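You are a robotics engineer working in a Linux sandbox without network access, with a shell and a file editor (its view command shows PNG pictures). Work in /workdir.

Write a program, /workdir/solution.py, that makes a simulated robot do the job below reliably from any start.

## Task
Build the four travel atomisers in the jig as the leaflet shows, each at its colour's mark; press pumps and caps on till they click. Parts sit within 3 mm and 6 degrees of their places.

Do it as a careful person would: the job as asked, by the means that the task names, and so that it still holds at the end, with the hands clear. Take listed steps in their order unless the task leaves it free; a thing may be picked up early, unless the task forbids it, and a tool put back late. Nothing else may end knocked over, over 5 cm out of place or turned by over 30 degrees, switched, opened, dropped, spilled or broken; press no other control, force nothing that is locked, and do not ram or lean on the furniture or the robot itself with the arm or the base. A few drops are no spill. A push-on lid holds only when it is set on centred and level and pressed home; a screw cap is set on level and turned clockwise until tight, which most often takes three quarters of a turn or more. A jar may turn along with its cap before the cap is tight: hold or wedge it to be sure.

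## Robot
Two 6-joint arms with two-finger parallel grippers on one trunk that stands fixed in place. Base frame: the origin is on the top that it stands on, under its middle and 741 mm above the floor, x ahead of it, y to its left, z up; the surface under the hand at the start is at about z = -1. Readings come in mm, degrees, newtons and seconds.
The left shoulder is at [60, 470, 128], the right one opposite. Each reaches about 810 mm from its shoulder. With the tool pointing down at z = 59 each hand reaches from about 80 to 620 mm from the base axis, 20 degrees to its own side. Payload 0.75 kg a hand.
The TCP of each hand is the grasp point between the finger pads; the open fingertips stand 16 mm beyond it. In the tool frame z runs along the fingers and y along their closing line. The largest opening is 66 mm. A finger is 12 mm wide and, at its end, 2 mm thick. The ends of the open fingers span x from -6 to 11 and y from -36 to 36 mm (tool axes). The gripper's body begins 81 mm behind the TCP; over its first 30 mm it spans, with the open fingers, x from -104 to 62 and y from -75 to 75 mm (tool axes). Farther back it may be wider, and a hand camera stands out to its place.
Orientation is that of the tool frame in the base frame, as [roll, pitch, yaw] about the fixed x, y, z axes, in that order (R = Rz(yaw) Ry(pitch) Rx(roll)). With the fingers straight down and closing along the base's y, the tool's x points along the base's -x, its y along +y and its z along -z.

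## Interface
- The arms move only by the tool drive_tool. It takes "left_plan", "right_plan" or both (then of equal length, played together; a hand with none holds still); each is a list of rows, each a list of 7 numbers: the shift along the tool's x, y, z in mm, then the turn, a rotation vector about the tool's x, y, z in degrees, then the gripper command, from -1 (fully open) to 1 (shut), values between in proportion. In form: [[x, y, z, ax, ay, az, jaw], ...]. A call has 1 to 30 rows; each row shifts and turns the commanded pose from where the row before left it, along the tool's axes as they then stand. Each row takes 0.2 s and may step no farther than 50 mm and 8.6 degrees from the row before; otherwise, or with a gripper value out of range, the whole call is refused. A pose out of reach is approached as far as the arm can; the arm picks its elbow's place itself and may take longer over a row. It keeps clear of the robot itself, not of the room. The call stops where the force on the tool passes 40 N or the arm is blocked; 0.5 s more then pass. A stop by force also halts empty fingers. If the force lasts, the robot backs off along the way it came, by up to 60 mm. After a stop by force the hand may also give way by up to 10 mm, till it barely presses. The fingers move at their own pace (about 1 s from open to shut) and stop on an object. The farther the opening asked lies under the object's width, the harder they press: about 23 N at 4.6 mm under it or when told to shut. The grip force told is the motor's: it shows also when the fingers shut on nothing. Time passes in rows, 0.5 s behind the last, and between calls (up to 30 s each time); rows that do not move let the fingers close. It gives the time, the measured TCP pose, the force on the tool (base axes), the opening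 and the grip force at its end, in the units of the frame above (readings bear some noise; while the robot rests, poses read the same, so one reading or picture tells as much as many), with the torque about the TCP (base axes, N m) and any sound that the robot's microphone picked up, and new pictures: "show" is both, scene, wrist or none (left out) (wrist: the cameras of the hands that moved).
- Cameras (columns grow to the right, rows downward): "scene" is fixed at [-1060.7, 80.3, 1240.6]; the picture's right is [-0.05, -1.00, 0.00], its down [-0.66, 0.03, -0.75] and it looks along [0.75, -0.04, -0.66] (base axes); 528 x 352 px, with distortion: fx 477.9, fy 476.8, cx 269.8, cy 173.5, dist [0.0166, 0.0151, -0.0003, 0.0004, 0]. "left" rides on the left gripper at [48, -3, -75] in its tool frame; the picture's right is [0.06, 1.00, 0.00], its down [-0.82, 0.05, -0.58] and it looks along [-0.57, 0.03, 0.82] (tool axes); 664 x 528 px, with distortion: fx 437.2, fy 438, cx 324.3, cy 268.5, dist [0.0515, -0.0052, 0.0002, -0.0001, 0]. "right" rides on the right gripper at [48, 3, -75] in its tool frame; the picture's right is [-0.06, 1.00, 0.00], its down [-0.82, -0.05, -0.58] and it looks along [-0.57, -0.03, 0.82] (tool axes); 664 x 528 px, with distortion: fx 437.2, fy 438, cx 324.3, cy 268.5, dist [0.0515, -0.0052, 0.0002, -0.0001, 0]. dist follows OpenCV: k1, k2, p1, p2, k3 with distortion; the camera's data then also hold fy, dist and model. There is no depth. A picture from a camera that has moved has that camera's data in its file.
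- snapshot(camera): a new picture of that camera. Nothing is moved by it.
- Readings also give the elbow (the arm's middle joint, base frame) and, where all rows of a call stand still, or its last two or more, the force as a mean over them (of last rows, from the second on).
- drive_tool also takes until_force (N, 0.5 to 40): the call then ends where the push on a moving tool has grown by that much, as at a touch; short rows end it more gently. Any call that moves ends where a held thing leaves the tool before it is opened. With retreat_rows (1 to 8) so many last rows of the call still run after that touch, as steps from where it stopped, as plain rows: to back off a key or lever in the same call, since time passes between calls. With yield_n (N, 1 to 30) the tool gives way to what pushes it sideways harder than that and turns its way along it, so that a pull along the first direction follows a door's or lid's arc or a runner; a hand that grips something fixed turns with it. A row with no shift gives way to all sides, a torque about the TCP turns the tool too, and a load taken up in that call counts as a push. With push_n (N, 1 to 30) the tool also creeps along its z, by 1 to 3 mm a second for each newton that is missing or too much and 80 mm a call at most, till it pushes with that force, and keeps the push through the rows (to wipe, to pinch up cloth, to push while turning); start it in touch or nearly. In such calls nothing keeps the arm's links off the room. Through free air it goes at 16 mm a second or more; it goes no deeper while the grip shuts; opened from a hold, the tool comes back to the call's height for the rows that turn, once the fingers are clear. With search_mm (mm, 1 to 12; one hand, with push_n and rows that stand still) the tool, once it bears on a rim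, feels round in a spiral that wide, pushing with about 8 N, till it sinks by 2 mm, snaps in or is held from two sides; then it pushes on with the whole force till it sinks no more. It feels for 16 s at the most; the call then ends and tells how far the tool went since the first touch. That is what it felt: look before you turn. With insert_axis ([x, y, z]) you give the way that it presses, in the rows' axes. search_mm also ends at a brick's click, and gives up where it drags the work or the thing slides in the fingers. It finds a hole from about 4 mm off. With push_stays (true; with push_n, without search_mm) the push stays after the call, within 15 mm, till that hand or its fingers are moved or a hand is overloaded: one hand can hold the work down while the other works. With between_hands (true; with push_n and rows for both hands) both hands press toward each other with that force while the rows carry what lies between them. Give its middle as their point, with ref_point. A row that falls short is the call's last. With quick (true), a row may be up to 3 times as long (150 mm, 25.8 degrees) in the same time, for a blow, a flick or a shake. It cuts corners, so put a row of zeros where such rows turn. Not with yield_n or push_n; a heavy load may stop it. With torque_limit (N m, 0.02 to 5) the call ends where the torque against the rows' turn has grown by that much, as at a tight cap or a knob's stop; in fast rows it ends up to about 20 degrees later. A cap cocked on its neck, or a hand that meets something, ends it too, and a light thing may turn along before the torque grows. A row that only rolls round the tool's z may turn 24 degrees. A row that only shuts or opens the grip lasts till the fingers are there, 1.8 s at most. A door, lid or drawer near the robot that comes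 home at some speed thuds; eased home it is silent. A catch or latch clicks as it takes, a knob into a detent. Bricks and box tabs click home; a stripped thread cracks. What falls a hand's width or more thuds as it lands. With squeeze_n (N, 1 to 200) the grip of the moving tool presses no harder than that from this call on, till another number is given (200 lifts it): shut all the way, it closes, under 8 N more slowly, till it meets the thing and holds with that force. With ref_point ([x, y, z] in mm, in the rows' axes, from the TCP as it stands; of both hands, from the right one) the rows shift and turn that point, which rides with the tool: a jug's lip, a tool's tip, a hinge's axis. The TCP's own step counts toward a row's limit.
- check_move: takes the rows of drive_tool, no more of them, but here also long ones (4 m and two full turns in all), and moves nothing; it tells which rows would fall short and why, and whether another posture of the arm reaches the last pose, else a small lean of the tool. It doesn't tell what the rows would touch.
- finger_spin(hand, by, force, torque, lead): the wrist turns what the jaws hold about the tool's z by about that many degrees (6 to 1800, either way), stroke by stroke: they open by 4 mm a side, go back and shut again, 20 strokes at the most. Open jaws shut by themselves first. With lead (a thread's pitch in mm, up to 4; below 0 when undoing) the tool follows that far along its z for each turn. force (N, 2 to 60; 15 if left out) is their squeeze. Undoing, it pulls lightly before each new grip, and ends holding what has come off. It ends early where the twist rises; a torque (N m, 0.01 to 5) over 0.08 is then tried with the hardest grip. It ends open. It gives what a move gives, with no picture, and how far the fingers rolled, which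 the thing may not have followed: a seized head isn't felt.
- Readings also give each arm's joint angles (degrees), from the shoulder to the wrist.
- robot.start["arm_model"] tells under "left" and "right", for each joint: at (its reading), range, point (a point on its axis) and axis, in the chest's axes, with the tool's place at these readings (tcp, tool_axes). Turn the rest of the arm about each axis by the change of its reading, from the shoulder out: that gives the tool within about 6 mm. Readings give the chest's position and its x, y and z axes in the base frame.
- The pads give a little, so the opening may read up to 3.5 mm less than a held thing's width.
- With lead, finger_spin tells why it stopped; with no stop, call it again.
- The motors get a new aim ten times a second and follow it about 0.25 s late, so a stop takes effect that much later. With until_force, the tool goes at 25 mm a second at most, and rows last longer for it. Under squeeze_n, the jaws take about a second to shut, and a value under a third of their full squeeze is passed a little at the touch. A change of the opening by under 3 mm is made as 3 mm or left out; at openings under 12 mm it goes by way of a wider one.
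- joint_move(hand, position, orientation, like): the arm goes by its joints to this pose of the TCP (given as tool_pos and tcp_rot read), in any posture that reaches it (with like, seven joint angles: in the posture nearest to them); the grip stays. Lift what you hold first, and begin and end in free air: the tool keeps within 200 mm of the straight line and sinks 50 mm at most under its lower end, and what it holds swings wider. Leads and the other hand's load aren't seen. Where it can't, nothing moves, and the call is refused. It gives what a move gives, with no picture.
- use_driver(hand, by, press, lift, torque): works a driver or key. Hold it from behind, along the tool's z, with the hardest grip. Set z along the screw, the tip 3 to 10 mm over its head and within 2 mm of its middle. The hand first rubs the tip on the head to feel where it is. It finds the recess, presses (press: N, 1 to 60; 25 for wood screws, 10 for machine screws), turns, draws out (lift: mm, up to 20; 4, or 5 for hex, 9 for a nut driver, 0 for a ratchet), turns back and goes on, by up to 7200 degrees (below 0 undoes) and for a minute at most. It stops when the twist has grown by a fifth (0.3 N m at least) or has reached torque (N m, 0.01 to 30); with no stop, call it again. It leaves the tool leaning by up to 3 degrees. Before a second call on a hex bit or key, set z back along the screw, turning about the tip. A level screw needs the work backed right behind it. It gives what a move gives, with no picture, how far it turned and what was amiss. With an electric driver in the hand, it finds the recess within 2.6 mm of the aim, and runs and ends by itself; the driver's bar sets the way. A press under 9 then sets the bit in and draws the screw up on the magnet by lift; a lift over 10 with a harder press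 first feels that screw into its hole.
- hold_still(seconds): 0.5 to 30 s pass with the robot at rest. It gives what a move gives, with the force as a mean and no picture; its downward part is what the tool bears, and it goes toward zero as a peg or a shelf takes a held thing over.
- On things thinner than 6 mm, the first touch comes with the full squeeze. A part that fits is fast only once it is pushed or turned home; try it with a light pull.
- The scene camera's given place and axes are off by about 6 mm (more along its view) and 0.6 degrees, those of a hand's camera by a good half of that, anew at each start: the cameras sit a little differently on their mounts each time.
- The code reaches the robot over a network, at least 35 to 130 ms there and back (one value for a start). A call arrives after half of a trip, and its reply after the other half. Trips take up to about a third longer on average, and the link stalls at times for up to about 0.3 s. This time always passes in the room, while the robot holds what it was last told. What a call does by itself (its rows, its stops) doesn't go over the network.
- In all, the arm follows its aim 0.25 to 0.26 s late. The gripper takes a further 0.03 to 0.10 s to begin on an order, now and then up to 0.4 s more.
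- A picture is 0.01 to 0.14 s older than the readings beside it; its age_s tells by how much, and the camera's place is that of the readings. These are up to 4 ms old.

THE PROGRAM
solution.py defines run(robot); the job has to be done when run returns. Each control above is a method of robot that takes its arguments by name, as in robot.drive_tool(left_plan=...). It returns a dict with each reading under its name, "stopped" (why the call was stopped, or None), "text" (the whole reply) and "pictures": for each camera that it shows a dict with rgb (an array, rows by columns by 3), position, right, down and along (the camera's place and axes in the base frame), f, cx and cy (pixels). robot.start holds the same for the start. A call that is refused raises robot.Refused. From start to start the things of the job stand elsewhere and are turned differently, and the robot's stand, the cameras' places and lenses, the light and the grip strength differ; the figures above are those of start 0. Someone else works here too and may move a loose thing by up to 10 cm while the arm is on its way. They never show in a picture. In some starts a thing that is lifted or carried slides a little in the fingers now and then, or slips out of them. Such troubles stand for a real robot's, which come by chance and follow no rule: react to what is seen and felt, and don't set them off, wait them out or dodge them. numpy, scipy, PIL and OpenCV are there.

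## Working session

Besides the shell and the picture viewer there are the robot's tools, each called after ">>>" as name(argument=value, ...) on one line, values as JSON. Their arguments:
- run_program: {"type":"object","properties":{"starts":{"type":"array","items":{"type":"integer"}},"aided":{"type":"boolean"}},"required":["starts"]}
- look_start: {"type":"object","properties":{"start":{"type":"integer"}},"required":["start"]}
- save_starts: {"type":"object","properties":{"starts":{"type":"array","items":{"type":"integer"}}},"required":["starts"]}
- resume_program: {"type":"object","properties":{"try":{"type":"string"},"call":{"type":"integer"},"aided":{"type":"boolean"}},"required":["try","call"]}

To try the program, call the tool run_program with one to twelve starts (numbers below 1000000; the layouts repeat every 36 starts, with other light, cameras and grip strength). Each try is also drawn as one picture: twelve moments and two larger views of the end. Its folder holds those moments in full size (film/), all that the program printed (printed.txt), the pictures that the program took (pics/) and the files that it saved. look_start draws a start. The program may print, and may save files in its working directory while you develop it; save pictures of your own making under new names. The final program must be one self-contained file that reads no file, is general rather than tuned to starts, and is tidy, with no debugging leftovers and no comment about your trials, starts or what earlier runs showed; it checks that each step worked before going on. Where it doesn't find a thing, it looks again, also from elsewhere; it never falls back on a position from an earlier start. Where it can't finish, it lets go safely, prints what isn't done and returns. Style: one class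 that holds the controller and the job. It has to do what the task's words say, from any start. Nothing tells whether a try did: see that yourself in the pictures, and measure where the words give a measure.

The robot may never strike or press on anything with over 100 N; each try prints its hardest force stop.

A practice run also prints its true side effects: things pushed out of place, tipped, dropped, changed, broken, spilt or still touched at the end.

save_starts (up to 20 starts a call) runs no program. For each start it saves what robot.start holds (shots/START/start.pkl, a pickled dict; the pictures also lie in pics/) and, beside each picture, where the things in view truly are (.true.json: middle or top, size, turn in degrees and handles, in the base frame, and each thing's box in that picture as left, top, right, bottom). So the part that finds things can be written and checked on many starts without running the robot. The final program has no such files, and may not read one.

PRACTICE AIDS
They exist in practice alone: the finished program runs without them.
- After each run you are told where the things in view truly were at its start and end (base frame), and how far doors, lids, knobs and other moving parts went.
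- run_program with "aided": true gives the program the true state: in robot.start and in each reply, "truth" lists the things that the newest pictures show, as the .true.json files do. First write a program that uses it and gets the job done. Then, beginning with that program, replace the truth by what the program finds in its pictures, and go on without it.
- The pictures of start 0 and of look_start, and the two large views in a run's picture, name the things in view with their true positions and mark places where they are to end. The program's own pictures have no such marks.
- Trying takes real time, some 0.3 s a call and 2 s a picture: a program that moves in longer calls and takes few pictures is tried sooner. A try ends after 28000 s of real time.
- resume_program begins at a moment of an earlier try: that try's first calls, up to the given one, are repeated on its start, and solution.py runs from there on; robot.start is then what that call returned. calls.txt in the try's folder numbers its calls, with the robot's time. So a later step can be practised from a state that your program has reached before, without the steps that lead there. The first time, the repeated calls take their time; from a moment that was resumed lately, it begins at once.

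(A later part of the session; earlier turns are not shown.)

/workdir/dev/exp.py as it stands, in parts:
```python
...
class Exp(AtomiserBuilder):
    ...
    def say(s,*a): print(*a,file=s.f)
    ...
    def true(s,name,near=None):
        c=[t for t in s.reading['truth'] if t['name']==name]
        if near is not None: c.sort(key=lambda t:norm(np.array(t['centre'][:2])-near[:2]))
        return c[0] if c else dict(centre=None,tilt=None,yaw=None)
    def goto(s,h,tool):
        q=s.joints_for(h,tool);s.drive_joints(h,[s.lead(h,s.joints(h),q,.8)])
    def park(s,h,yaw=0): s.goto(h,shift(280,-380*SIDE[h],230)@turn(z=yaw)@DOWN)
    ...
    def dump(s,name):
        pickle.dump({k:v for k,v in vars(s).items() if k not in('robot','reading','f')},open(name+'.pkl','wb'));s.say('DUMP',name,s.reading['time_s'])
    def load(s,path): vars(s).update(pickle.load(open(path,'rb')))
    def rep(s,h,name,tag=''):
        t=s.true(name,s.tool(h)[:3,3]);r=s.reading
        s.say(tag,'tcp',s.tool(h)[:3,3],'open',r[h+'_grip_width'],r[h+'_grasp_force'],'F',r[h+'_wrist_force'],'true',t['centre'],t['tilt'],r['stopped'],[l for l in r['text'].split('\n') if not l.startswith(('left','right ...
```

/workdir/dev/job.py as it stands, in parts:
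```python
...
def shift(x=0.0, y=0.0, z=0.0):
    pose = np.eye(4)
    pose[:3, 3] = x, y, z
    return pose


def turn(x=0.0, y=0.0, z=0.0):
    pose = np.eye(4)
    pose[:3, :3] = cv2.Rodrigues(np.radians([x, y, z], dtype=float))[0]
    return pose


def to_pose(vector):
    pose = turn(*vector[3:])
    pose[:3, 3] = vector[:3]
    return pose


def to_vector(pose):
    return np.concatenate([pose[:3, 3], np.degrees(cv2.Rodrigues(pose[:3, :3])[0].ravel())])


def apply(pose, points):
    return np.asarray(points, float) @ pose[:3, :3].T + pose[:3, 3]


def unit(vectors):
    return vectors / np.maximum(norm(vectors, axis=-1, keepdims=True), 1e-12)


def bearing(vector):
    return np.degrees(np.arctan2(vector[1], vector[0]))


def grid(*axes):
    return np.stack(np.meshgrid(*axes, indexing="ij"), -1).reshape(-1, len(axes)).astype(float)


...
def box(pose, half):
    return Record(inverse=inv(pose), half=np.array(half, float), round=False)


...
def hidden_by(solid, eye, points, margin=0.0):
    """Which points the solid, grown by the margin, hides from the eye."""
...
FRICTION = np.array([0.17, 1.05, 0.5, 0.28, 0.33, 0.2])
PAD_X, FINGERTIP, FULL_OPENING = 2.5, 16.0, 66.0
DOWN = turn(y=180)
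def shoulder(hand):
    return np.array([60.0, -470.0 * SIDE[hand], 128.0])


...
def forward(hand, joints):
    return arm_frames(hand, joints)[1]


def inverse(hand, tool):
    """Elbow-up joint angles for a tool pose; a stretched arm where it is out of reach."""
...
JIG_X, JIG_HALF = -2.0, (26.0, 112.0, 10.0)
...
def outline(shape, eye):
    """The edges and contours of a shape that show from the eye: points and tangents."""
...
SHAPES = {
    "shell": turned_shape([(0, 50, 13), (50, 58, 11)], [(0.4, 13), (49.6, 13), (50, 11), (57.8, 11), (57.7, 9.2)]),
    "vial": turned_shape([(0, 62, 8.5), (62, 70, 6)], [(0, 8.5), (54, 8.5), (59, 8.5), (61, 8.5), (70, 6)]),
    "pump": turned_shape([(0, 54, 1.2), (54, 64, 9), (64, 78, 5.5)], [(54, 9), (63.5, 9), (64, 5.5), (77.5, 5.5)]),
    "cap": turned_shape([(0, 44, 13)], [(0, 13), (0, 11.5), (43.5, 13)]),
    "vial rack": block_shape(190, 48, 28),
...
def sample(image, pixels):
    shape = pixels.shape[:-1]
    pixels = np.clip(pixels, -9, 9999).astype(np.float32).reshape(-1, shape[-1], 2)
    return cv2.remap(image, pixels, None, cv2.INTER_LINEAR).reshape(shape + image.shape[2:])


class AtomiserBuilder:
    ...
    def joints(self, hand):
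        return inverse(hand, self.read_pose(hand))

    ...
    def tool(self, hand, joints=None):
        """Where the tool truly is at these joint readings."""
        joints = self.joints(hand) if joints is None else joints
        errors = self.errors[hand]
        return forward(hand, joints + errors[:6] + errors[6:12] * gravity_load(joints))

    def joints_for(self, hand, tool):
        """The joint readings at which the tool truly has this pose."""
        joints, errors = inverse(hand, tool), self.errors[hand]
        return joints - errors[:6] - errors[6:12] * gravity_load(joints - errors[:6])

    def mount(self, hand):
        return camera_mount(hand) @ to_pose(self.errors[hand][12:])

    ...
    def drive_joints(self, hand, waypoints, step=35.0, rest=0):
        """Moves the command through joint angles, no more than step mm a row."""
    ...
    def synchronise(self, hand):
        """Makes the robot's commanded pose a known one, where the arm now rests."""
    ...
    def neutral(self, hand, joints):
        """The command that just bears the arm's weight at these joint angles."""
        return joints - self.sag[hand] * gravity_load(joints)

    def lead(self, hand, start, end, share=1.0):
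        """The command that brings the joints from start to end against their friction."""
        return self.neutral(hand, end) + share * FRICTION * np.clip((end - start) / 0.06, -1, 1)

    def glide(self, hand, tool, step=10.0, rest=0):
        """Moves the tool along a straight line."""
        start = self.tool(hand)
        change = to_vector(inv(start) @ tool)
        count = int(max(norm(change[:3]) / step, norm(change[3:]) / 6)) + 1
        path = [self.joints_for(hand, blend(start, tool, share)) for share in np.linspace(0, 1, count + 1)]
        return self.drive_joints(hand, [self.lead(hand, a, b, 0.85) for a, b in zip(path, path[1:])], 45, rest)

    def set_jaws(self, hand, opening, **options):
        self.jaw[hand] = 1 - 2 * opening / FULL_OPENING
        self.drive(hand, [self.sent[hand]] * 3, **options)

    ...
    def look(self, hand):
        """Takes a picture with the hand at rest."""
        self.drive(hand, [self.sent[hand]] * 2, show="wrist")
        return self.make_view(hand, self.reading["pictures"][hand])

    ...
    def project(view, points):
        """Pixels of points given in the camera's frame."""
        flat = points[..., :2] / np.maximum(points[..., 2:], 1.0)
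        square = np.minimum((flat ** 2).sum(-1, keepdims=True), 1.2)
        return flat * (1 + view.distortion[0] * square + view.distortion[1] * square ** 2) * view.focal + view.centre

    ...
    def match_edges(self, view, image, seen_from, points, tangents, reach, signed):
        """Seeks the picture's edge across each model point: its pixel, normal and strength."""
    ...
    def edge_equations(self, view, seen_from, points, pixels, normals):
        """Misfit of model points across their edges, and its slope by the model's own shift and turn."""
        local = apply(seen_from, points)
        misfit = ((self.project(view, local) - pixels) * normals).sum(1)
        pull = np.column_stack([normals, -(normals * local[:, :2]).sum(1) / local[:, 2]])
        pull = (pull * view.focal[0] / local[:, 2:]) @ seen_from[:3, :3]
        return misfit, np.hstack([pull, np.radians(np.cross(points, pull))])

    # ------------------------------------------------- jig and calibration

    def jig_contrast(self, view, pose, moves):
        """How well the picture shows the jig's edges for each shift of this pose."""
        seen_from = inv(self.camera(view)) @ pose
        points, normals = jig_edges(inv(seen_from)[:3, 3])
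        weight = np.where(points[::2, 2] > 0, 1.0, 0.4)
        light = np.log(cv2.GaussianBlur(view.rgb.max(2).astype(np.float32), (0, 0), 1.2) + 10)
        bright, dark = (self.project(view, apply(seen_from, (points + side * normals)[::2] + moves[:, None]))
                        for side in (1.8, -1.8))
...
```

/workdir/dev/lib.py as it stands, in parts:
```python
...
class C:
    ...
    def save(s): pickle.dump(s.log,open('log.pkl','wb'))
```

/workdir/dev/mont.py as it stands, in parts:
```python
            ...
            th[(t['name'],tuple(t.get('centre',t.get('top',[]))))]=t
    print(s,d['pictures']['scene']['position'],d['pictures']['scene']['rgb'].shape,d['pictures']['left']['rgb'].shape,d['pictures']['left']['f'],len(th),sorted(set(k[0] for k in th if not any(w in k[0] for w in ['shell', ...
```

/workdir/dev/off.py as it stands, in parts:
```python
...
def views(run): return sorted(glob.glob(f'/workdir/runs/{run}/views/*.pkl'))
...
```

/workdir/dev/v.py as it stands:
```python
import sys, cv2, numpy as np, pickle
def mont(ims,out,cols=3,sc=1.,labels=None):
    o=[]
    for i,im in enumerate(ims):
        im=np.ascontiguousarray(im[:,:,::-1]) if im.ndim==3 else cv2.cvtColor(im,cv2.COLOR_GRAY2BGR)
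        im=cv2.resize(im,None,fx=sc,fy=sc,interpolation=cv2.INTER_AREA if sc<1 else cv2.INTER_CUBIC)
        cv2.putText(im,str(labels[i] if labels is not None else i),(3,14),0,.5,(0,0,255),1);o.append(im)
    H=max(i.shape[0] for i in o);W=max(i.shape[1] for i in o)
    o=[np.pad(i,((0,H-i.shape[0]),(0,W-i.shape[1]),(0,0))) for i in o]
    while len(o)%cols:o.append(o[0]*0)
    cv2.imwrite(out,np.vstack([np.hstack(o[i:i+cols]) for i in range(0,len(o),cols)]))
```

View /workdir/dev/a.png

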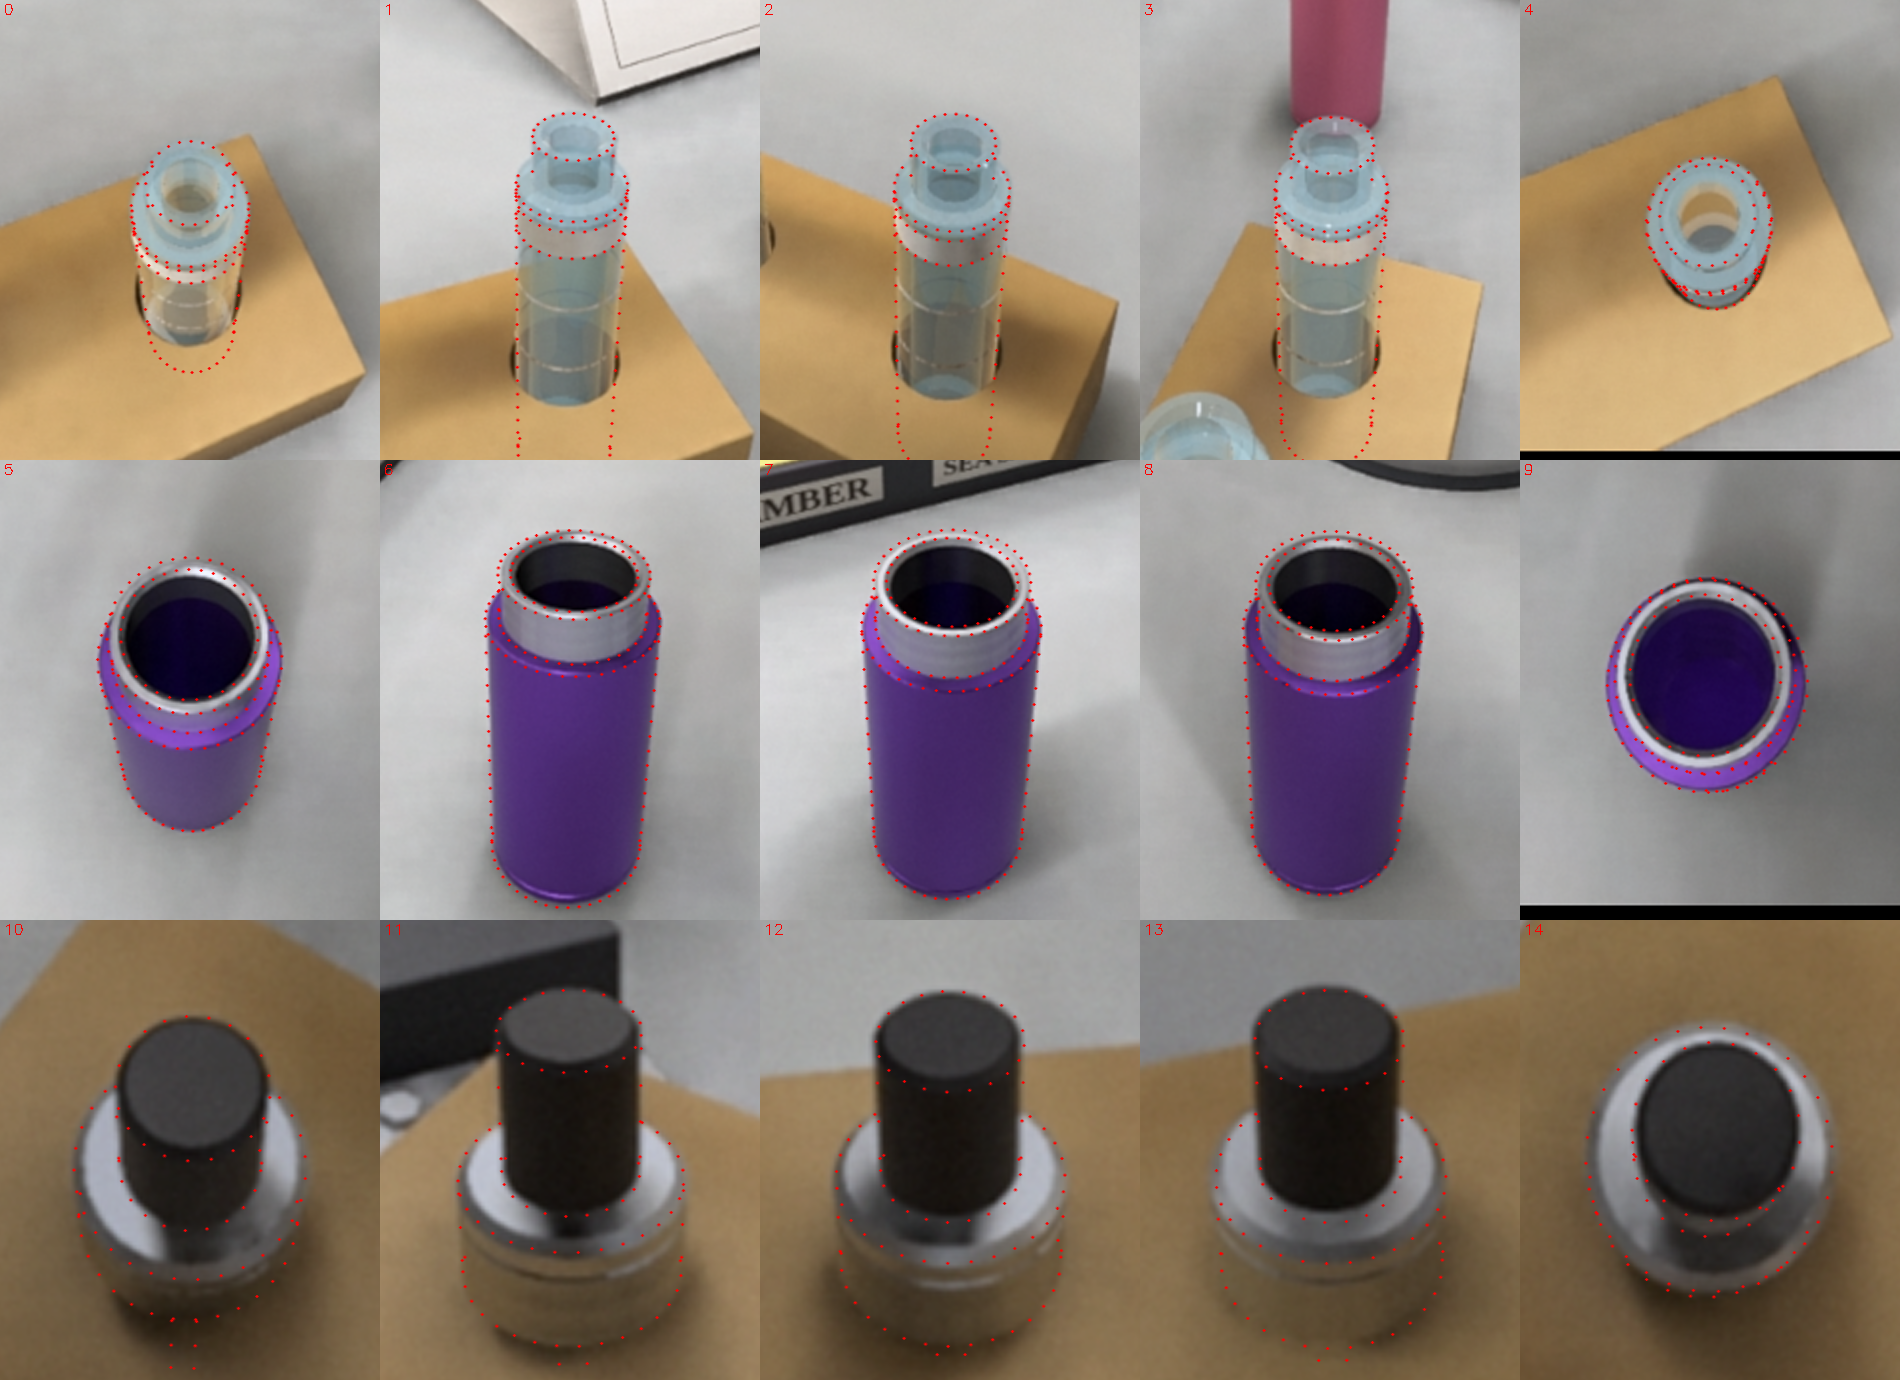

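```bash
cd /workdir/dev && python3 - <<'E'
s=open('job.py').read()
s=s.replace('''    # ------------------------------------------------- jig and calibration
''','''    def fit(self, shape, pose, views, pivot, doubt, screens=(), held=False):
        """Fits a shape's pose to pictures; returns it and the share of its outline that agrees.

        doubt bounds the shift and turn along the pivot's axes. With held, poses are in the tool's frame.
        """
        doubt = np.array(doubt, float) + 0.01
        offset = inv(pivot) @ pose
        cameras = [self.mount(view.hand) if held else self.camera(view) for view in views]
        images = [cv2.GaussianBlur(view.rgb.astype(np.float32), (0, 0), 0.8) for view in views]

        def shown(view, camera, change):
            now = pivot @ to_pose(change) @ offset
            points, tangents = outline(shape, (inv(now) @ camera)[:3, 3])
            clear = sample(view.free, self.project(view, apply(inv(camera) @ now, points))) == 255
            for solid in screens:
                clear &= ~hidden_by(solid, camera[:3, 3], apply(now, points), -0.3)
            return apply(offset, points[clear]), tangents[clear] @ offset[:3, :3].T

        def refine(change):
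            prior, agreeing = np.diag((2 / doubt) ** 2), []
            for reach in (7, 5, 3, 2, 2):
                matches = []
                for view, camera, image in zip(views, cameras, images):
                    points, tangents = shown(view, camera, change)
                    if len(points) > 12:
                        seen_from = inv(camera) @ pivot
                        matches.append((view, seen_from, points, *self.match_edges(
                            view, image, seen_from @ to_pose(change), points, tangents, reach, False)))
                if not matches:
                    return pose, 0.0
                for _ in range(2):
                    information, pull, agreeing = prior, prior @ change, []
                    for view, seen_from, points, pixels, across, strength in matches:
                        misfit, slope = self.edge_equations(view, seen_from @ to_pose(change), points, pixels, across)
                        weight = np.clip((strength - 4) / 16, 0, 1) / (1 + (3 * misfit / reach) ** 2)
                        information = information + slope.T * weight @ slope
                        pull = pull + slope.T @ (weight * misfit)
                        agreeing.append((strength > 7) & (np.abs(misfit) < 1.2))
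                    change = change - np.linalg.solve(information, pull)
            return pivot @ to_pose(change) @ offset, np.concatenate(agreeing).mean()

        points, tangents = shown(views[-1], cameras[-1], np.zeros(6))
        starts = self.likely_changes(views[-1], inv(cameras[-1]) @ pivot, points, tangents, doubt)
        return max((refine(change) for change in starts), key=lambda result: result[1])

    def likely_changes(self, view, seen_from, points, tangents, doubt):
        """Tries a grid of shifts and turns of an outline; gives the few that meet the most contrast."""
        if len(points) < 12:
            return [np.zeros(6)]
        points, tangents = points[::len(points) // 90 + 1], tangents[::len(points) // 90 + 1]
        pixels = self.project(view, apply(seen_from, points))
        across = unit(self.project(view, apply(seen_from, points + 0.1 * tangents)) - pixels)[:, ::-1] * [1, -1]
        rate = np.sqrt((self.edge_equations(view, seen_from, points, pixels, across)[1] ** 2).mean(0)) + 1e-6
        step = 2.0
        while np.prod(2 * np.floor(doubt * rate / step) + 1) > 3000:
            step *= 1.15
        changes = grid(*[np.arange(-count, count + 1) for count in np.floor(doubt * rate / step)]) * step / rate
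        turns = Rotation.from_rotvec(changes[:, 3:], degrees=True).as_matrix()
        pixels = self.project(view, apply(seen_from, points @ turns.transpose(0, 2, 1) + changes[:, None, :3]))
        image = cv2.GaussianBlur(view.rgb.astype(np.float32), (0, 0), 1.0)
        contrast = norm(sample(image, pixels + step * across) - sample(image, pixels - step * across), axis=-1)
        scores = np.where(sample(view.free, pixels) == 255, contrast / (contrast + 25), 0.3).mean(1)
        likely = []
        while len(likely) < 3 and scores.max() > 0:
            likely.append(changes[scores.argmax()])
            scores[norm(pixels - pixels[scores.argmax()], axis=-1).mean(1) < 2.5 * step] = 0
        return likely

    # ------------------------------------------------- jig and calibration
''')
open('job.py','w').write(s)
s=open('exp.py').read()
s+='''
    def guess(s,name,near=None):
        t=s.true(name,near);kind=name.split()[-1];c=np.array(t['centre'])+[-2,-2,0]
        return kind,shift(c[0],c[1],s.table+{'shell':0,'vial':5,'pump':6,'cap':0}[kind])
    def servo(s,h,tool,point=(0,0,0),tol=.5,ztol=1.,n=12,talk=False):
        goal=apply(tool,point)
        for it in range(n):
            q=s.joints(h);e=goal-apply(s.tool(h),point)
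            if talk: s.say('   servo',it,e)
            if norm(e[:2])<tol and abs(e[2])<ztol: return it
            now=apply(s.tool(h),point);J=np.stack([(apply(s.tool(h,q+.1*d),point)-now)/.1 for d in np.eye(6)],1)
            dq=np.zeros(6);c=inverse(h,s.sent[h])
            if abs(e[2])>ztol*.8:
                dq[[1,3,4]]=np.linalg.solve(J[:,[1,3,4]],e)
            else: dq[3:5]=np.linalg.solve(J[:2,3:5],e[:2])
            dq[np.abs(dq)*norm(J,axis=0)<tol*.5]=0
            new=c+dq*.7;edge=s.neutral(h,q+dq)+.7*FRICTION*np.sign(dq)*[1,1,1,.5,0,1]
            new=np.where((edge-new)*dq*[1,1,1,1,0,1]>0,edge,new)
            s.drive_joints(h,[new])
        return -1
    def pick(s,h,kind,pose,tilt,height,name,yaw=0,width=45,screens=(),dx=0):
        sh=SHAPES[kind];G=shift(dx,0,height)@turn(y=-tilt)@DOWN@shift(-PAD_X,0,-10);Y=turn(z=bearing(pose[:3,3]-shoulder(h))+yaw)
        s.jaw[h]=1-2*width/66
        s.goto(h,shift(z=130)@pose@Y@G);s.glide(h,shift(z=15)@pose@Y@G@shift(z=-45));v=s.look(h,'pre '+kind)
        pose,a=s.fit(sh,pose,[v],pose,[8,8,.5,.3,.3,0],screens);s.say('fit',to_vector(pose),a)
        s.glide(h,pose@Y@G@shift(z=-20));s.glide(h,pose@Y@G,5);s.servo(h,pose@Y@G,tol=.8);v2=s.look(h,'at '+kind)
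        pose,a=s.fit(sh,pose,[v,v2],pose,[2,2,1,.3,.3,0],screens);s.say('fit',to_vector(pose),a)
        s.set_jaws(h,0);s.rep(h,name,'grip');s.held=inv(s.tool(h))@pose@Y;s.held[1,3]=0
        T=s.tool(h);s.glide(h,shift(z=60)@T,8);s.glide(h,shift(z=130)@T,20);s.inhand(h,kind);s.rep(h,name,'lift')
    def inhand(s,h,kind,d=3):
        v=s.look(h,'held '+kind);old=s.held
        s.held,a=s.fit(SHAPES[kind],s.held,[v],shift(PAD_X,0,10),[d,1.5,d,1.5,d*1.5,1.5],held=True);s.say('held',to_vector(inv(old)@s.held),a,s.held[:3,3],s.held[:3,2]);return v
    def at(s,h,p,yaw=0): return shift(*p)@turn(z=bearing(p-shoulder(h))+yaw)@inv(s.held)
    def foot(s,h): return (s.tool(h)@s.held)[:3,3]
'''
open('exp.py','w').write(s)
E
cd .. && cat > solution.py <<'E'
import sys; sys.path.insert(0,'/workdir/dev')
from exp import *
def pecks(s,h,name,mouth,offs):
    pt=s.held[:3,3];R=turn(z=bearing(mouth-shoulder(h)))[:3,:3]
    for o in offs:
        p=mouth+R@[*o,0]
        s.glide(h,s.at(h,p+[0,0,6]),5);s.glide(h,s.at(h,p+[0,0,2]),3);n=s.servo(h,s.at(h,p+[0,0,2]),pt,talk=False);a=(s.foot(h)-mouth)@R
        q=s.joints(h);q2=s.joints_for(h,shift(z=-5-a[2])@s.tool(h));c=inverse(h,s.sent[h])+q2-q;c[1]=s.lead(h,q,q2)[1]
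        s.drive_joints(h,[c],step=3,rest=1)
        s.say('peck',o,n,a,(s.foot(h)-mouth)@R,s.reading[h+'_wrist_force'],s.true(name,mouth)['centre'],s.true(name,mouth)['tilt'],s.true('pink shell')['centre'],s.true('pink shell')['tilt'])
def run(robot):
    s=Exp(robot);s.load('/workdir/runs/008_start0/cal.pkl');s.table=s.jig[2,3]-21;h='left'
    name='pink shell';s.pick(h,*s.guess(name),15,34,name)
    mouth=apply(s.jig,[0,81,1.2]);s.goto(h,s.at(h,mouth+[0,0,80]));s.glide(h,s.at(h,mouth+[0,0,12]));s.inhand(h,'shell')
    pecks(s,h,name,mouth,[(0,0),(1,0),(-1,0),(0,1),(0,-1),(2,0),(-2,0),(0,2),(0,-2),(0,0),(0,0)]);s.inhand(h,'shell')
    for k in range(6):
        if s.foot(h)[2]-mouth[2]<-2.5:break
        pecks(s,h,name,mouth,[np.random.randn(2)*.5])
    s.glide(h,s.at(h,mouth+[0,0,-15]),4);s.rep(h,name,'in');s.set_jaws(h,36);s.glide(h,shift(z=15)@s.tool(h)@shift(z=-45));v=s.look(h,'after shell');s.rep(h,name,'after')
    P=s.jig@shift(0,81,-15);P,a=s.fit(SHAPES['shell'],P,[v],P,[2,2,1,2,2,0],[box(s.jig@shift(-2,0,-10),JIG_HALF)]);s.say('shell',to_vector(inv(s.jig)@P),a);s.shell=P
    s.glide(h,shift(z=70)@s.tool(h),25);s.dump('shell')
    name='glass vial';k,V=s.guess(name,np.array([356,279]));s.pick(h,k,V,15,61,name,width=36,screens=[box(V@shift(z=9),[50,50,14])])
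    mouth=apply(P,[0,0,58]);s.goto(h,s.at(h,mouth+[0,0,60]));s.glide(h,s.at(h,mouth+[0,0,12]));s.inhand(h,'vial');s.dump('vial')
    pecks(s,h,name,mouth,[(0,0),(1,0),(-1,0),(0,1),(0,-1),(2,0),(-2,0),(0,2),(0,-2),(0,0),(0,0)]);s.inhand(h,'vial')
    for k in range(6):
        if s.foot(h)[2]-mouth[2]<-2.5:break
        pecks(s,h,name,mouth,[np.random.randn(2)*.5])
    for z in(15,30,45,50,54,58):
        s.glide(h,s.at(h,mouth+[0,0,-z]),4);s.rep(h,name,'in');s.say(s.foot(h)-mouth)
    s.look(h,'in vial');s.set_jaws(h,36);s.glide(h,shift(z=15)@s.tool(h)@shift(z=-35));v=s.look(h,'after vial');s.rep(h,name,'after');s.glide(h,shift(z=70)@s.tool(h),25);s.park(h);s.dump('end')
E
```

```text
(no output)
```

>>> resume_program(try="008_start0", call=52, aided=true)

```text
start 0: the program ran to its end; ended at 361 s after 257 calls; force stops 0; side effects: none; picture: runs/013_start0/film.png
truly, at the start (base frame, mm): pink shell middle [370.0, 182.0, 28.0], turned -75.0 degrees; glass vial middle [373.0, 422.0, 39.0], turned -97.0 degrees; gold shell middle [274.0, 24.0, 28.0], turned 26.0 degrees; glass vial middle [367.0, 374.0, 39.0], turned -97.0 degrees; teal shell middle [31.0, 163.0, 28.0], turned -152.0 degrees; glass vial middle [361.0, 326.0, 39.0], turned -97.0 degrees; purple shell middle [122.0, 101.0, 28.0], turned -63.0 degrees; glass vial middle [356.0, 279.0, 39.0], turned -97.0 degrees; spray pump middle [199.0, -144.0, 44.0], turned -59.0 degrees; pink cap middle [66.0, -256.0, 12.0], turned -15.0 degrees; spray pump middle [224.0, -186.0, 44.0], turned -59.0 degrees; gold cap middle [422.0, -279.0, 12.0], turned -151.0 degrees; spray pump middle [248.0, -227.0, 44.0], turned -59.0 degrees; teal cap middle [343.0, 24.0, 12.0], turned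 -49.0 degrees; spray pump middle [273.0, -268.0, 44.0], turned -59.0 degrees; purple cap middle [311.0, 86.0, 12.0], turned -4.0 degrees
truly, at the end (base frame, mm): pink shell middle [241.0, 134.0, 34.0], turned -154.0 degrees; glass vial middle [373.0, 422.0, 39.0], turned -97.0 degrees; gold shell middle [274.0, 24.0, 28.0], turned 26.0 degrees; glass vial middle [367.0, 374.0, 39.0], turned -97.0 degrees; teal shell middle [31.0, 163.0, 28.0], turned -152.0 degrees; glass vial middle [361.0, 327.0, 39.0], turned -97.0 degrees; purple shell middle [122.0, 101.0, 28.0], turned -63.0 degrees; glass vial middle [307.0, 185.0, 8.0], turned -160.0 degrees; spray pump middle [199.0, -144.0, 44.0], turned -59.0 degrees; pink cap middle [66.0, -256.0, 12.0], turned -15.0 degrees; spray pump middle [224.0, -186.0, 44.0], turned -59.0 degrees; gold cap middle [422.0, -279.0, 12.0], turned -151.0 degrees; spray pump middle [248.0, -227.0, 44.0], turned -59.0 degrees; teal cap middle [343.0, 24.0, 12.0], turned -49.0 degrees; spray pump middle [273.0, -268.0, 44.0], turned -59.0 degrees; purple cap middle [311.0, 86.0, 12.0], turned -4.0 degrees
```

```bash
cd /workdir && cat runs/013_start0/log.txt
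```

```text
fit [368.32 179.31  -1.39  -0.15   0.07   0.  ] 0.884393063583815
fit [368.52 178.79  -1.72  -0.13   0.08  -0.  ] 0.6810344827586207
grip tcp [ 367.62  178.59   42.44] open 25.0 23.1 F [1.4, -2.1, 6.7] true [370.0, 182.0, 28.0] 0 None []
held [ 0.62  0.28 -1.7   0.13  1.19 -0.01] 0.7352941176470589 [ 10.86   0.28  44.57] [-0.28 -0.   -0.96]
lift tcp [ 367.62  179.14  173.65] open 25.0 23.2 F [-0.9, 0.1, -9.9] true [369.0, 182.0, 160.0] 0 None []
held [ 0.27 -0.26 -0.27 -0.28  0.02 -0.  ] 0.7205882352941176 [ 10.68   0.03  44.9 ] [-0.28  0.   -0.96]
peck (0, 0) 7 [-0.43  0.01  1.79] [ 2.04 -0.18 -4.74] [3.0, -1.4, 7.2] [241.0, 151.0, 48.0] 1 [241.0, 151.0, 48.0] 1
peck (1, 0) 9 [ 1.08  0.19  2.48] [ 0.9  -0.75 -5.64] [-0.3, -1.3, 5.6] [240.0, 151.0, 47.0] 2 [240.0, 151.0, 47.0] 2
peck (-1, 0) 4 [-1.24 -0.34  1.  ] [-0.36 -0.43 -5.77] [2.6, -1.9, 7.0] [240.0, 152.0, 47.0] 5 [240.0, 152.0, 47.0] 5
peck (0, 1) 7 [-0.04  1.15  1.78] [ 2.07  1.58 -2.37] [0.4, -1.0, 12.7] [242.0, 151.0, 50.0] 6 [242.0, 151.0, 50.0] 6
peck (0, -1) -1 [-0.79 -1.16  0.99] [ 2.44 -1.08 -3.05] [0.4, -2.3, 9.2] [240.0, 149.0, 50.0] 6 [240.0, 149.0, 50.0] 6
peck (2, 0) 2 [ 1.69 -0.06  1.12] [ 3.37 -0.39 -2.85] [1.7, -3.3, 12.3] [241.0, 149.0, 50.0] 5 [241.0, 149.0, 50.0] 5
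peck (-2, 0) 9 [-2.1  -0.13  2.  ] [ 0.27  0.67 -1.88] [2.8, -2.2, 12.4] [240.0, 153.0, 51.0] 2 [240.0, 153.0, 51.0] 2
peck (0, 2) 2 [-0.1   2.15  1.63] [ 1.23  1.43 -2.52] [2.5, -0.8, 11.5] [242.0, 152.0, 50.0] 1 [242.0, 152.0, 50.0] 1
peck (0, -2) 11 [ 0.22 -1.61  1.27] [ 1.26 -2.12 -2.39] [1.3, -1.3, 10.7] [238.0, 150.0, 50.0] 1 [238.0, 150.0, 50.0] 1
peck (0, 0) 3 [ 0.34 -0.06  2.93] [ 1.62 -0.17 -2.81] [0.6, -0.9, 11.5] [241.0, 151.0, 50.0] 2 [241.0, 151.0, 50.0] 2
peck (0, 0) 7 [ 0.25 -0.04  1.83] [ 1.48 -0.03 -3.23] [-0.4, -0.1, 9.2] [240.0, 151.0, 50.0] 3 [240.0, 151.0, 50.0] 3
held [-1.91  0.35  0.58  0.51  4.6  -0.01] 0.6783216783216783 [ 12.35   0.37  43.81] [-0.36 -0.01 -0.93]
in tcp [ 239.23  147.94   62.4 ] open 24.6 22.8 F [3.6, -11.6, 8.8] true [241.0, 149.0, 49.0] 9 None []
after tcp [ 230.83  167.84  117.89] open 35.6 0.2 F [-0.6, -0.6, -10.7] true [244.0, 142.0, 44.0] 24 None []
shell [  0.4   79.74 -15.01   0.79   0.22  -0.  ] 0.2482758620689655
DUMP shell 221.0
fit [353.94 275.88   3.74   0.01  -0.01  -0.  ] 0.8686868686868687
fit [353.85 276.03   4.38  -0.05  -0.05  -0.  ] 0.775
grip tcp [ 354.04  276.24   74.17] open 16.0 22.7 F [0.2, -0.1, 5.1] true [356.0, 279.0, 39.0] 0 None []
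held [ 1.44 -0.33  0.12 -0.24 -1.38 -0.  ] 0.7831325301204819 [16.8  -0.33 67.63] [-0.24  0.01 -0.97]
lift tcp [ 354.03  277.32  204.48] open 16.0 22.3 F [1.2, -0.2, -9.8] true [356.0, 280.0, 170.0] 1 None []
held [ 0.56 -0.    0.07 -0.02 -0.52 -0.  ] 0.7349397590361446 [16.24 -0.33 67.7 ] [-0.23  0.01 -0.97]
DUMP vial 240.8
peck (0, 0) -1 [-1.44 -0.09  2.83] [ 3.48  0.    2.43] [6.2, -7.7, 25.5] [242.0, 147.0, 103.0] 6 [243.0, 142.0, 43.0] 23
peck (1, 0) -1 [ 1.67  0.93  2.78] [ 2.46 -0.19 -4.53] [0.4, -1.4, 7.2] [241.0, 149.0, 96.0] 9 [243.0, 141.0, 43.0] 25
peck (-1, 0) 9 [-0.99 -0.47  2.41] [-0.35 -1.05 -5.83] [2.1, -1.4, 6.5] [239.0, 151.0, 95.0] 9 [244.0, 142.0, 44.0] 23
peck (0, 1) 4 [ 0.08  1.05  2.83] [ 1.44  0.07 -5.13] [0.5, -1.6, 6.8] [241.0, 150.0, 96.0] 9 [244.0, 141.0, 43.0] 23
peck (0, -1) 7 [ 0.07 -0.88  2.53] [-0.61 -0.66 -5.36] [1.2, -1.5, 7.4] [239.0, 152.0, 96.0] 10 [244.0, 142.0, 44.0] 22
peck (2, 0) 10 [ 2.19  0.17  1.63] [ 0.16  0.02 -6.06] [1.9, -2.2, 6.9] [240.0, 151.0, 95.0] 10 [244.0, 142.0, 44.0] 22
peck (-2, 0) 6 [-1.72  0.11  2.14] [-2.75  0.21 -5.85] [1.0, -1.8, 6.9] [239.0, 154.0, 95.0] 10 [244.0, 142.0, 44.0] 22
peck (0, 2) 5 [ 0.34  2.09  1.32] [ 0.31  1.97 -4.07] [0.7, -1.3, 6.4] [242.0, 152.0, 97.0] 11 [244.0, 142.0, 44.0] 22
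peck (0, -2) 2 [-0.27 -1.88  1.9 ] [ 0.49 -2.44 -6.44] [-0.1, -2.7, 7.4] [238.0, 150.0, 94.0] 10 [244.0, 142.0, 44.0] 22
peck (0, 0) 2 [-0.43 -0.15  1.75] [ 1.73 -0.04 -5.03] [1.6, -2.3, 7.2] [240.0, 150.0, 96.0] 10 [243.0, 141.0, 44.0] 25
peck (0, 0) 2 [-0.18 -0.06  1.33] [-0.11  2.08 -6.77] [-1.3, -1.4, 5.2] [242.0, 153.0, 94.0] 10 [243.0, 141.0, 44.0] 25
held [-5.72  1.27  3.16  1.16  5.99  0.03] 0.7294117647058823 [ 21.1    0.94  63.33] [-0.33 -0.01 -0.94]
in tcp [ 243.37  150.93  115.74] open 15.8 23.0 F [6.7, -9.7, 3.5] true [244.0, 155.0, 84.0] 9 None []
[  4.49   4.2  -13.73]
in tcp [ 241.85  150.58   98.64] open 15.8 23.3 F [1.8, 1.1, 8.6] true [241.0, 158.0, 68.0] 17 None []
[  2.47   4.   -30.83]
in tcp [ 242.53  149.14   85.53] open 15.8 23.0 F [2.6, 0.2, 12.5] true [240.0, 158.0, 56.0] 24 None []
[  3.28   2.22 -43.94]
in tcp [ 243.59  147.23   84.17] open 15.8 23.1 F [0.4, -1.4, 18.6] true [241.0, 158.0, 56.0] 27 None []
[  4.89  -0.72 -45.27]
in tcp [ 243.85  146.5    83.86] open 15.6 23.6 F [-1.1, 1.8, 17.5] true [241.0, 157.0, 56.0] 29 None []
[  5.85  -1.88 -45.56]
in tcp [ 243.96  145.64   83.01] open 15.6 23.1 F [-1.5, 5.1, 22.9] true [241.0, 157.0, 55.0] 30 None []
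[  6.03  -3.36 -46.39]
after tcp [ 240.41  161.71  117.87] open 35.6 0.1 F [-0.6, -0.7, -10.1] true [307.0, 185.0, 8.0] 90 None []
DUMP end 360.8
```

```bash
cd /workdir
cat > solution.py <<'E'
import sys; sys.path.insert(0,'/workdir/dev')
from exp import *
def run(robot):
    s=Exp(robot);h='left';s.synchronise('right');s.park('right');s.synchronise(h);mode=int(os.getcwd().split('start')[-1])//36
    s.goto(h,shift(260,160,190)@turn(z=-50)@turn(y=-5)@DOWN)
    s.goto(h,shift(240,130,130)@turn(z=-60)@turn(y=-15)@DOWN)
    c0=s.neutral(h,s.joints(h));s.drive_joints(h,[c0],rest=5);L=[];rng=np.random.default_rng(0)
    def go(*cs,rest=4):
        s.drive_joints(h,list(cs),rest=rest);q=s.joints(h)
        P=forward(h,q);J=np.stack([np.r_[(forward(h,q+.1*e)[:3,3]-P[:3,3])/1000,np.radians(P[:3,:3]@to_vector(inv(P)@forward(h,q+.1*e))[3:])]/np.radians(.1) for e in np.eye(6)])
        L.append((cs[-1]-c0,q-c0,J@np.r_[s.reading[h+'_wrist_force'],s.reading[h+'_ft_torque']]))
    E=np.eye(6)
    if mode==0:
        for k in range(25): go(c0)
        for k in range(40): go(c0+E[1]*.02*k)
        for k in range(30): go(c0+E[1]*.25*(-1)**k)
    if mode==1:
        for k in range(60): go(c0+E[4]*.025*k)
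        for k in range(50): go(c0+E[4]*1.3+E[2]*.025*k)
    if mode==2:
        D=np.array([1,-3,-1.5,1.5,1.5,1.5])
        for k in range(15): go(c0+D,rest=0);go(c0,rest=2)
        for k in range(25): go(c0+D,rest=0);go(c0+rng.normal(size=6)*.2,rest=2)
        for k in range(25): c=c0+rng.normal(size=6)*.2;go(c0+D,rest=0);go(*[c+D*x for x in(.6,.4,.2,0)],rest=2)
    np.save('L.npy',np.array(L))
E
```

```text
(no output)
```

>>> run_program(starts=[0,36,72], aided=true)

```text
start 0: the program ran to its end; ended at 162 s after 101 calls; force stops 0; side effects: none; picture: runs/014_start0/film.png
truly, at the start (base frame, mm): pink shell middle [370.0, 182.0, 28.0], turned -75.0 degrees; glass vial middle [373.0, 422.0, 39.0], turned -97.0 degrees; gold shell middle [274.0, 24.0, 28.0], turned 26.0 degrees; glass vial middle [367.0, 374.0, 39.0], turned -97.0 degrees; teal shell middle [31.0, 163.0, 28.0], turned -152.0 degrees; glass vial middle [361.0, 326.0, 39.0], turned -97.0 degrees; purple shell middle [122.0, 101.0, 28.0], turned -63.0 degrees; glass vial middle [356.0, 279.0, 39.0], turned -97.0 degrees; spray pump middle [199.0, -144.0, 44.0], turned -59.0 degrees; pink cap middle [66.0, -256.0, 12.0], turned -15.0 degrees; spray pump middle [224.0, -186.0, 44.0], turned -59.0 degrees; gold cap middle [422.0, -279.0, 12.0], turned -151.0 degrees; spray pump middle [248.0, -227.0, 44.0], turned -59.0 degrees; teal cap middle [343.0, 24.0, 12.0], turned -49.0 degrees; spray pump middle [273.0, -268.0, 44.0], turned -59.0 degrees; purple cap middle [311.0, 86.0, 12.0], turned -4.0 degrees
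truly, at the end (base frame, mm): pink shell middle [370.0, 182.0, 28.0], turned -75.0 degrees; glass vial middle [373.0, 422.0, 39.0], turned -97.0 degrees; gold shell middle [274.0, 24.0, 28.0], turned 26.0 degrees; glass vial middle [367.0, 374.0, 39.0], turned -97.0 degrees; teal shell middle [31.0, 163.0, 28.0], turned -152.0 degrees; glass vial middle [361.0, 326.0, 39.0], turned -97.0 degrees; purple shell middle [122.0, 101.0, 28.0], turned -63.0 degrees; glass vial middle [356.0, 279.0, 39.0], turned -97.0 degrees; spray pump middle [199.0, -144.0, 44.0], turned -59.0 degrees; pink cap middle [66.0, -256.0, 12.0], turned -15.0 degrees; spray pump middle [224.0, -186.0, 44.0], turned -59.0 degrees; gold cap middle [422.0, -279.0, 12.0], turned -151.0 degrees; spray pump middle [248.0, -227.0, 44.0], turned -59.0 degrees; teal cap middle [343.0, 24.0, 12.0], turned -49.0 degrees; spray pump middle [273.0, -268.0, 44.0], turned -59.0 degrees; purple cap middle [311.0, 86.0, 12.0], turned -4.0 degrees

start 36: the program ran to its end; ended at 181 s after 116 calls; force stops 0; side effects: none; picture: runs/014_start36/film.png
truly, at the start (base frame, mm): pink shell middle [370.0, 182.0, 28.0], turned -75.0 degrees; glass vial middle [373.0, 422.0, 39.0], turned -97.0 degrees; glass vial middle [367.0, 374.0, 39.0], turned -97.0 degrees; teal shell middle [30.0, 163.0, 28.0], turned -152.0 degrees; glass vial middle [361.0, 327.0, 39.0], turned -97.0 degrees; purple shell middle [122.0, 102.0, 28.0], turned -63.0 degrees; glass vial middle [355.0, 279.0, 39.0], turned -97.0 degrees; spray pump middle [199.0, -144.0, 44.0], turned -59.0 degrees; pink cap middle [66.0, -256.0, 12.0], turned -15.0 degrees; spray pump middle [224.0, -185.0, 44.0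], turned -59.0 degrees; gold cap middle [422.0, -279.0, 12.0], turned -151.0 degrees; spray pump middle [248.0, -227.0, 44.0], turned -59.0 degrees; teal cap middle [343.0, 24.0, 12.0], turned -49.0 degrees; spray pump middle [273.0, -268.0, 44.0], turned -59.0 degrees; purple cap middle [311.0, 86.0, 12.0], turned -4.0 degrees; vial holder middle [364.0, 350.0, 13.0], turned -97.0 degrees
truly, at the end (base frame, mm): pink shell middle [370.0, 182.0, 28.0], turned -75.0 degrees; glass vial middle [373.0, 422.0, 39.0], turned -97.0 degrees; gold shell middle [274.0, 24.0, 28.0], turned 26.0 degrees; glass vial middle [367.0, 374.0, 39.0], turned -97.0 degrees; teal shell middle [30.0, 163.0, 28.0], turned -152.0 degrees; glass vial middle [361.0, 327.0, 39.0], turned -97.0 degrees; purple shell middle [122.0, 102.0, 28.0], turned -63.0 degrees; glass vial middle [355.0, 279.0, 39.0], turned -97.0 degrees; spray pump middle [199.0, -144.0, 44.0], turned -59.0 degrees; pink cap middle [66.0, -256.0, 12.0], turned -15.0 degrees; spray pump middle [224.0, -185.0, 44.0], turned -59.0 degrees; gold cap middle [422.0, -279.0, 12.0], turned -151.0 degrees; spray pump middle [248.0, -227.0, 44.0], turned -59.0 degrees; teal cap middle [343.0, 24.0, 12.0], turned -49.0 degrees; spray pump middle [273.0, -268.0, 44.0], turned -59.0 degrees; purple cap middle [311.0, 86.0, 12.0], turned -4.0 degrees

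start 72: the program ran to its end; ended at 150 s after 136 calls; force stops 0; side effects: none; picture: runs/014_start72/film.png
truly, at the start (base frame, mm): pink shell middle [370.0, 182.0, 28.0], turned -75.0 degrees; glass vial middle [373.0, 422.0, 39.0], turned -97.0 degrees; gold shell middle [274.0, 24.0, 28.0], turned 26.0 degrees; glass vial middle [367.0, 374.0, 39.0], turned -97.0 degrees; teal shell middle [31.0, 163.0, 28.0], turned -152.0 degrees; glass vial middle [361.0, 326.0, 39.0], turned -97.0 degrees; purple shell middle [122.0, 101.0, 28.0], turned -63.0 degrees; glass vial middle [356.0, 279.0, 39.0], turned -97.0 degrees; spray pump middle [199.0, -144.0, 44.0], turned -59.0 degrees; pink cap middle [66.0, -256.0, 12.0], turned -15.0 degrees; spray pump middle [224.0, -186.0, 44.0], turned -59.0 degrees; gold cap middle [422.0, -279.0, 12.0], turned -151.0 degrees; spray pump middle [248.0, -227.0, 44.0], turned -59.0 degrees; teal cap middle [343.0, 24.0, 12.0], turned -49.0 degrees; spray pump middle [273.0, -268.0, 44.0], turned -59.0 degrees; purple cap middle [311.0, 86.0, 12.0], turned -4.0 degrees
truly, at the end (base frame, mm): pink shell middle [370.0, 182.0, 28.0], turned -75.0 degrees; glass vial middle [373.0, 422.0, 39.0], turned -97.0 degrees; gold shell middle [274.0, 24.0, 28.0], turned 26.0 degrees; glass vial middle [367.0, 374.0, 39.0], turned -97.0 degrees; teal shell middle [31.0, 163.0, 28.0], turned -152.0 degrees; glass vial middle [361.0, 326.0, 39.0], turned -97.0 degrees; purple shell middle [122.0, 101.0, 28.0], turned -63.0 degrees; glass vial middle [356.0, 279.0, 39.0], turned -97.0 degrees; spray pump middle [199.0, -144.0, 44.0], turned -59.0 degrees; pink cap middle [66.0, -256.0, 12.0], turned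 -15.0 degrees; spray pump middle [224.0, -186.0, 44.0], turned -59.0 degrees; gold cap middle [422.0, -279.0, 12.0], turned -151.0 degrees; spray pump middle [248.0, -227.0, 44.0], turned -59.0 degrees; teal cap middle [343.0, 24.0, 12.0], turned -49.0 degrees; spray pump middle [273.0, -268.0, 44.0], turned -59.0 degrees; purple cap middle [311.0, 86.0, 12.0], turned -4.0 degrees
```

```bash
cd /workdir/dev && cat >> v.py <<'E'
def plot(ys,title='',W=620,H=200,xs=None):
    im=np.full((H,W,3),255,np.uint8);lo=min(map(np.min,ys));hi=max(map(np.max,ys))+1e-9
    for y,c in zip(ys,[(0,0,255),(255,0,0),(0,160,0),(0,0,0)]):
        x=np.arange(len(y))/(len(y)-1) if xs is None else (xs-xs.min())/np.ptp(xs)
        p=np.c_[10+x*(W-20),H-8-(np.array(y)-lo)/(hi-lo)*(H-30)].astype(np.int32)
        if xs is None: cv2.polylines(im,[p],False,c,1)
        for a in p: cv2.circle(im,tuple(map(int,a)),2,c,-1)
    cv2.putText(im,'%s [%.2f..%.2f]'%(title,lo,hi),(40,14),0,.5,(0,0,0),1);im[-1]=0;im[:,-1]=0;return im
E
cat > t1.py <<'E'
from v import *
import glob
ims=[]
for st in (0,36):
    L=np.load(sorted(glob.glob(f'../runs/*_start{st}/L.npy'))[-1])
    ims+=[plot([L[:,0,j],L[:,1,j]-L[0,1,j]],f'{st} cmd,q {j}') for j in range(6)]+[plot([L[:,2,j]],f'{st} tau {j}') for j in range(6)]
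mont(ims,'a.png',3)
np.set_printoptions(precision=3,suppress=True)
L=np.load(sorted(glob.glob(f'../runs/*_start72/L.npy'))[-1])
for a,b in((1,15),(15,40),(40,65)):
    e=(L[1::2,1]-L[1::2,0])[a:b];print(e.mean(0),e.std(0),L[1::2,2][a:b].mean(0))
    e=(L[0::2,1]-L[0::2,0])[a:b];print('   back',e.mean(0),e.std(0),L[0::2,2][a:b].mean(0))
E
python3 t1.py
```

```text
[ 0.141 -0.034 -0.041  0.121  0.352  0.124] [0.136 0.161 0.207 0.086 0.208 0.23 ] [ 0.246 -2.186 -2.205  0.205 -0.26   0.071]
   back [-0.157  1.737  0.889 -0.243 -0.14  -0.151] [0.131 0.203 0.172 0.22  0.134 0.313] [-0.214  3.196  2.971 -0.268  0.23  -0.092]
[ 0.096  0.229 -0.202  0.15   0.242  0.067] [0.173 0.189 0.256 0.167 0.258 0.318] [ 0.25  -2.185 -2.468  0.234 -0.367  0.085]
   back [-0.237  1.999  0.686 -0.183 -0.175 -0.289] [0.141 0.128 0.222 0.164 0.195 0.268] [-0.215  3.211  2.86  -0.267  0.206 -0.093]
[ 0.09   0.124 -0.283  0.191  0.45  -0.002] [0.097 0.112 0.129 0.14  0.131 0.192] [ 0.202 -2.083 -2.137  0.204 -0.285  0.069]
   back [-0.174  1.882  0.609 -0.207 -0.019 -0.288] [0.168 0.175 0.184 0.17  0.16  0.277] [-0.287  3.179  2.843 -0.288  0.179 -0.083]
```

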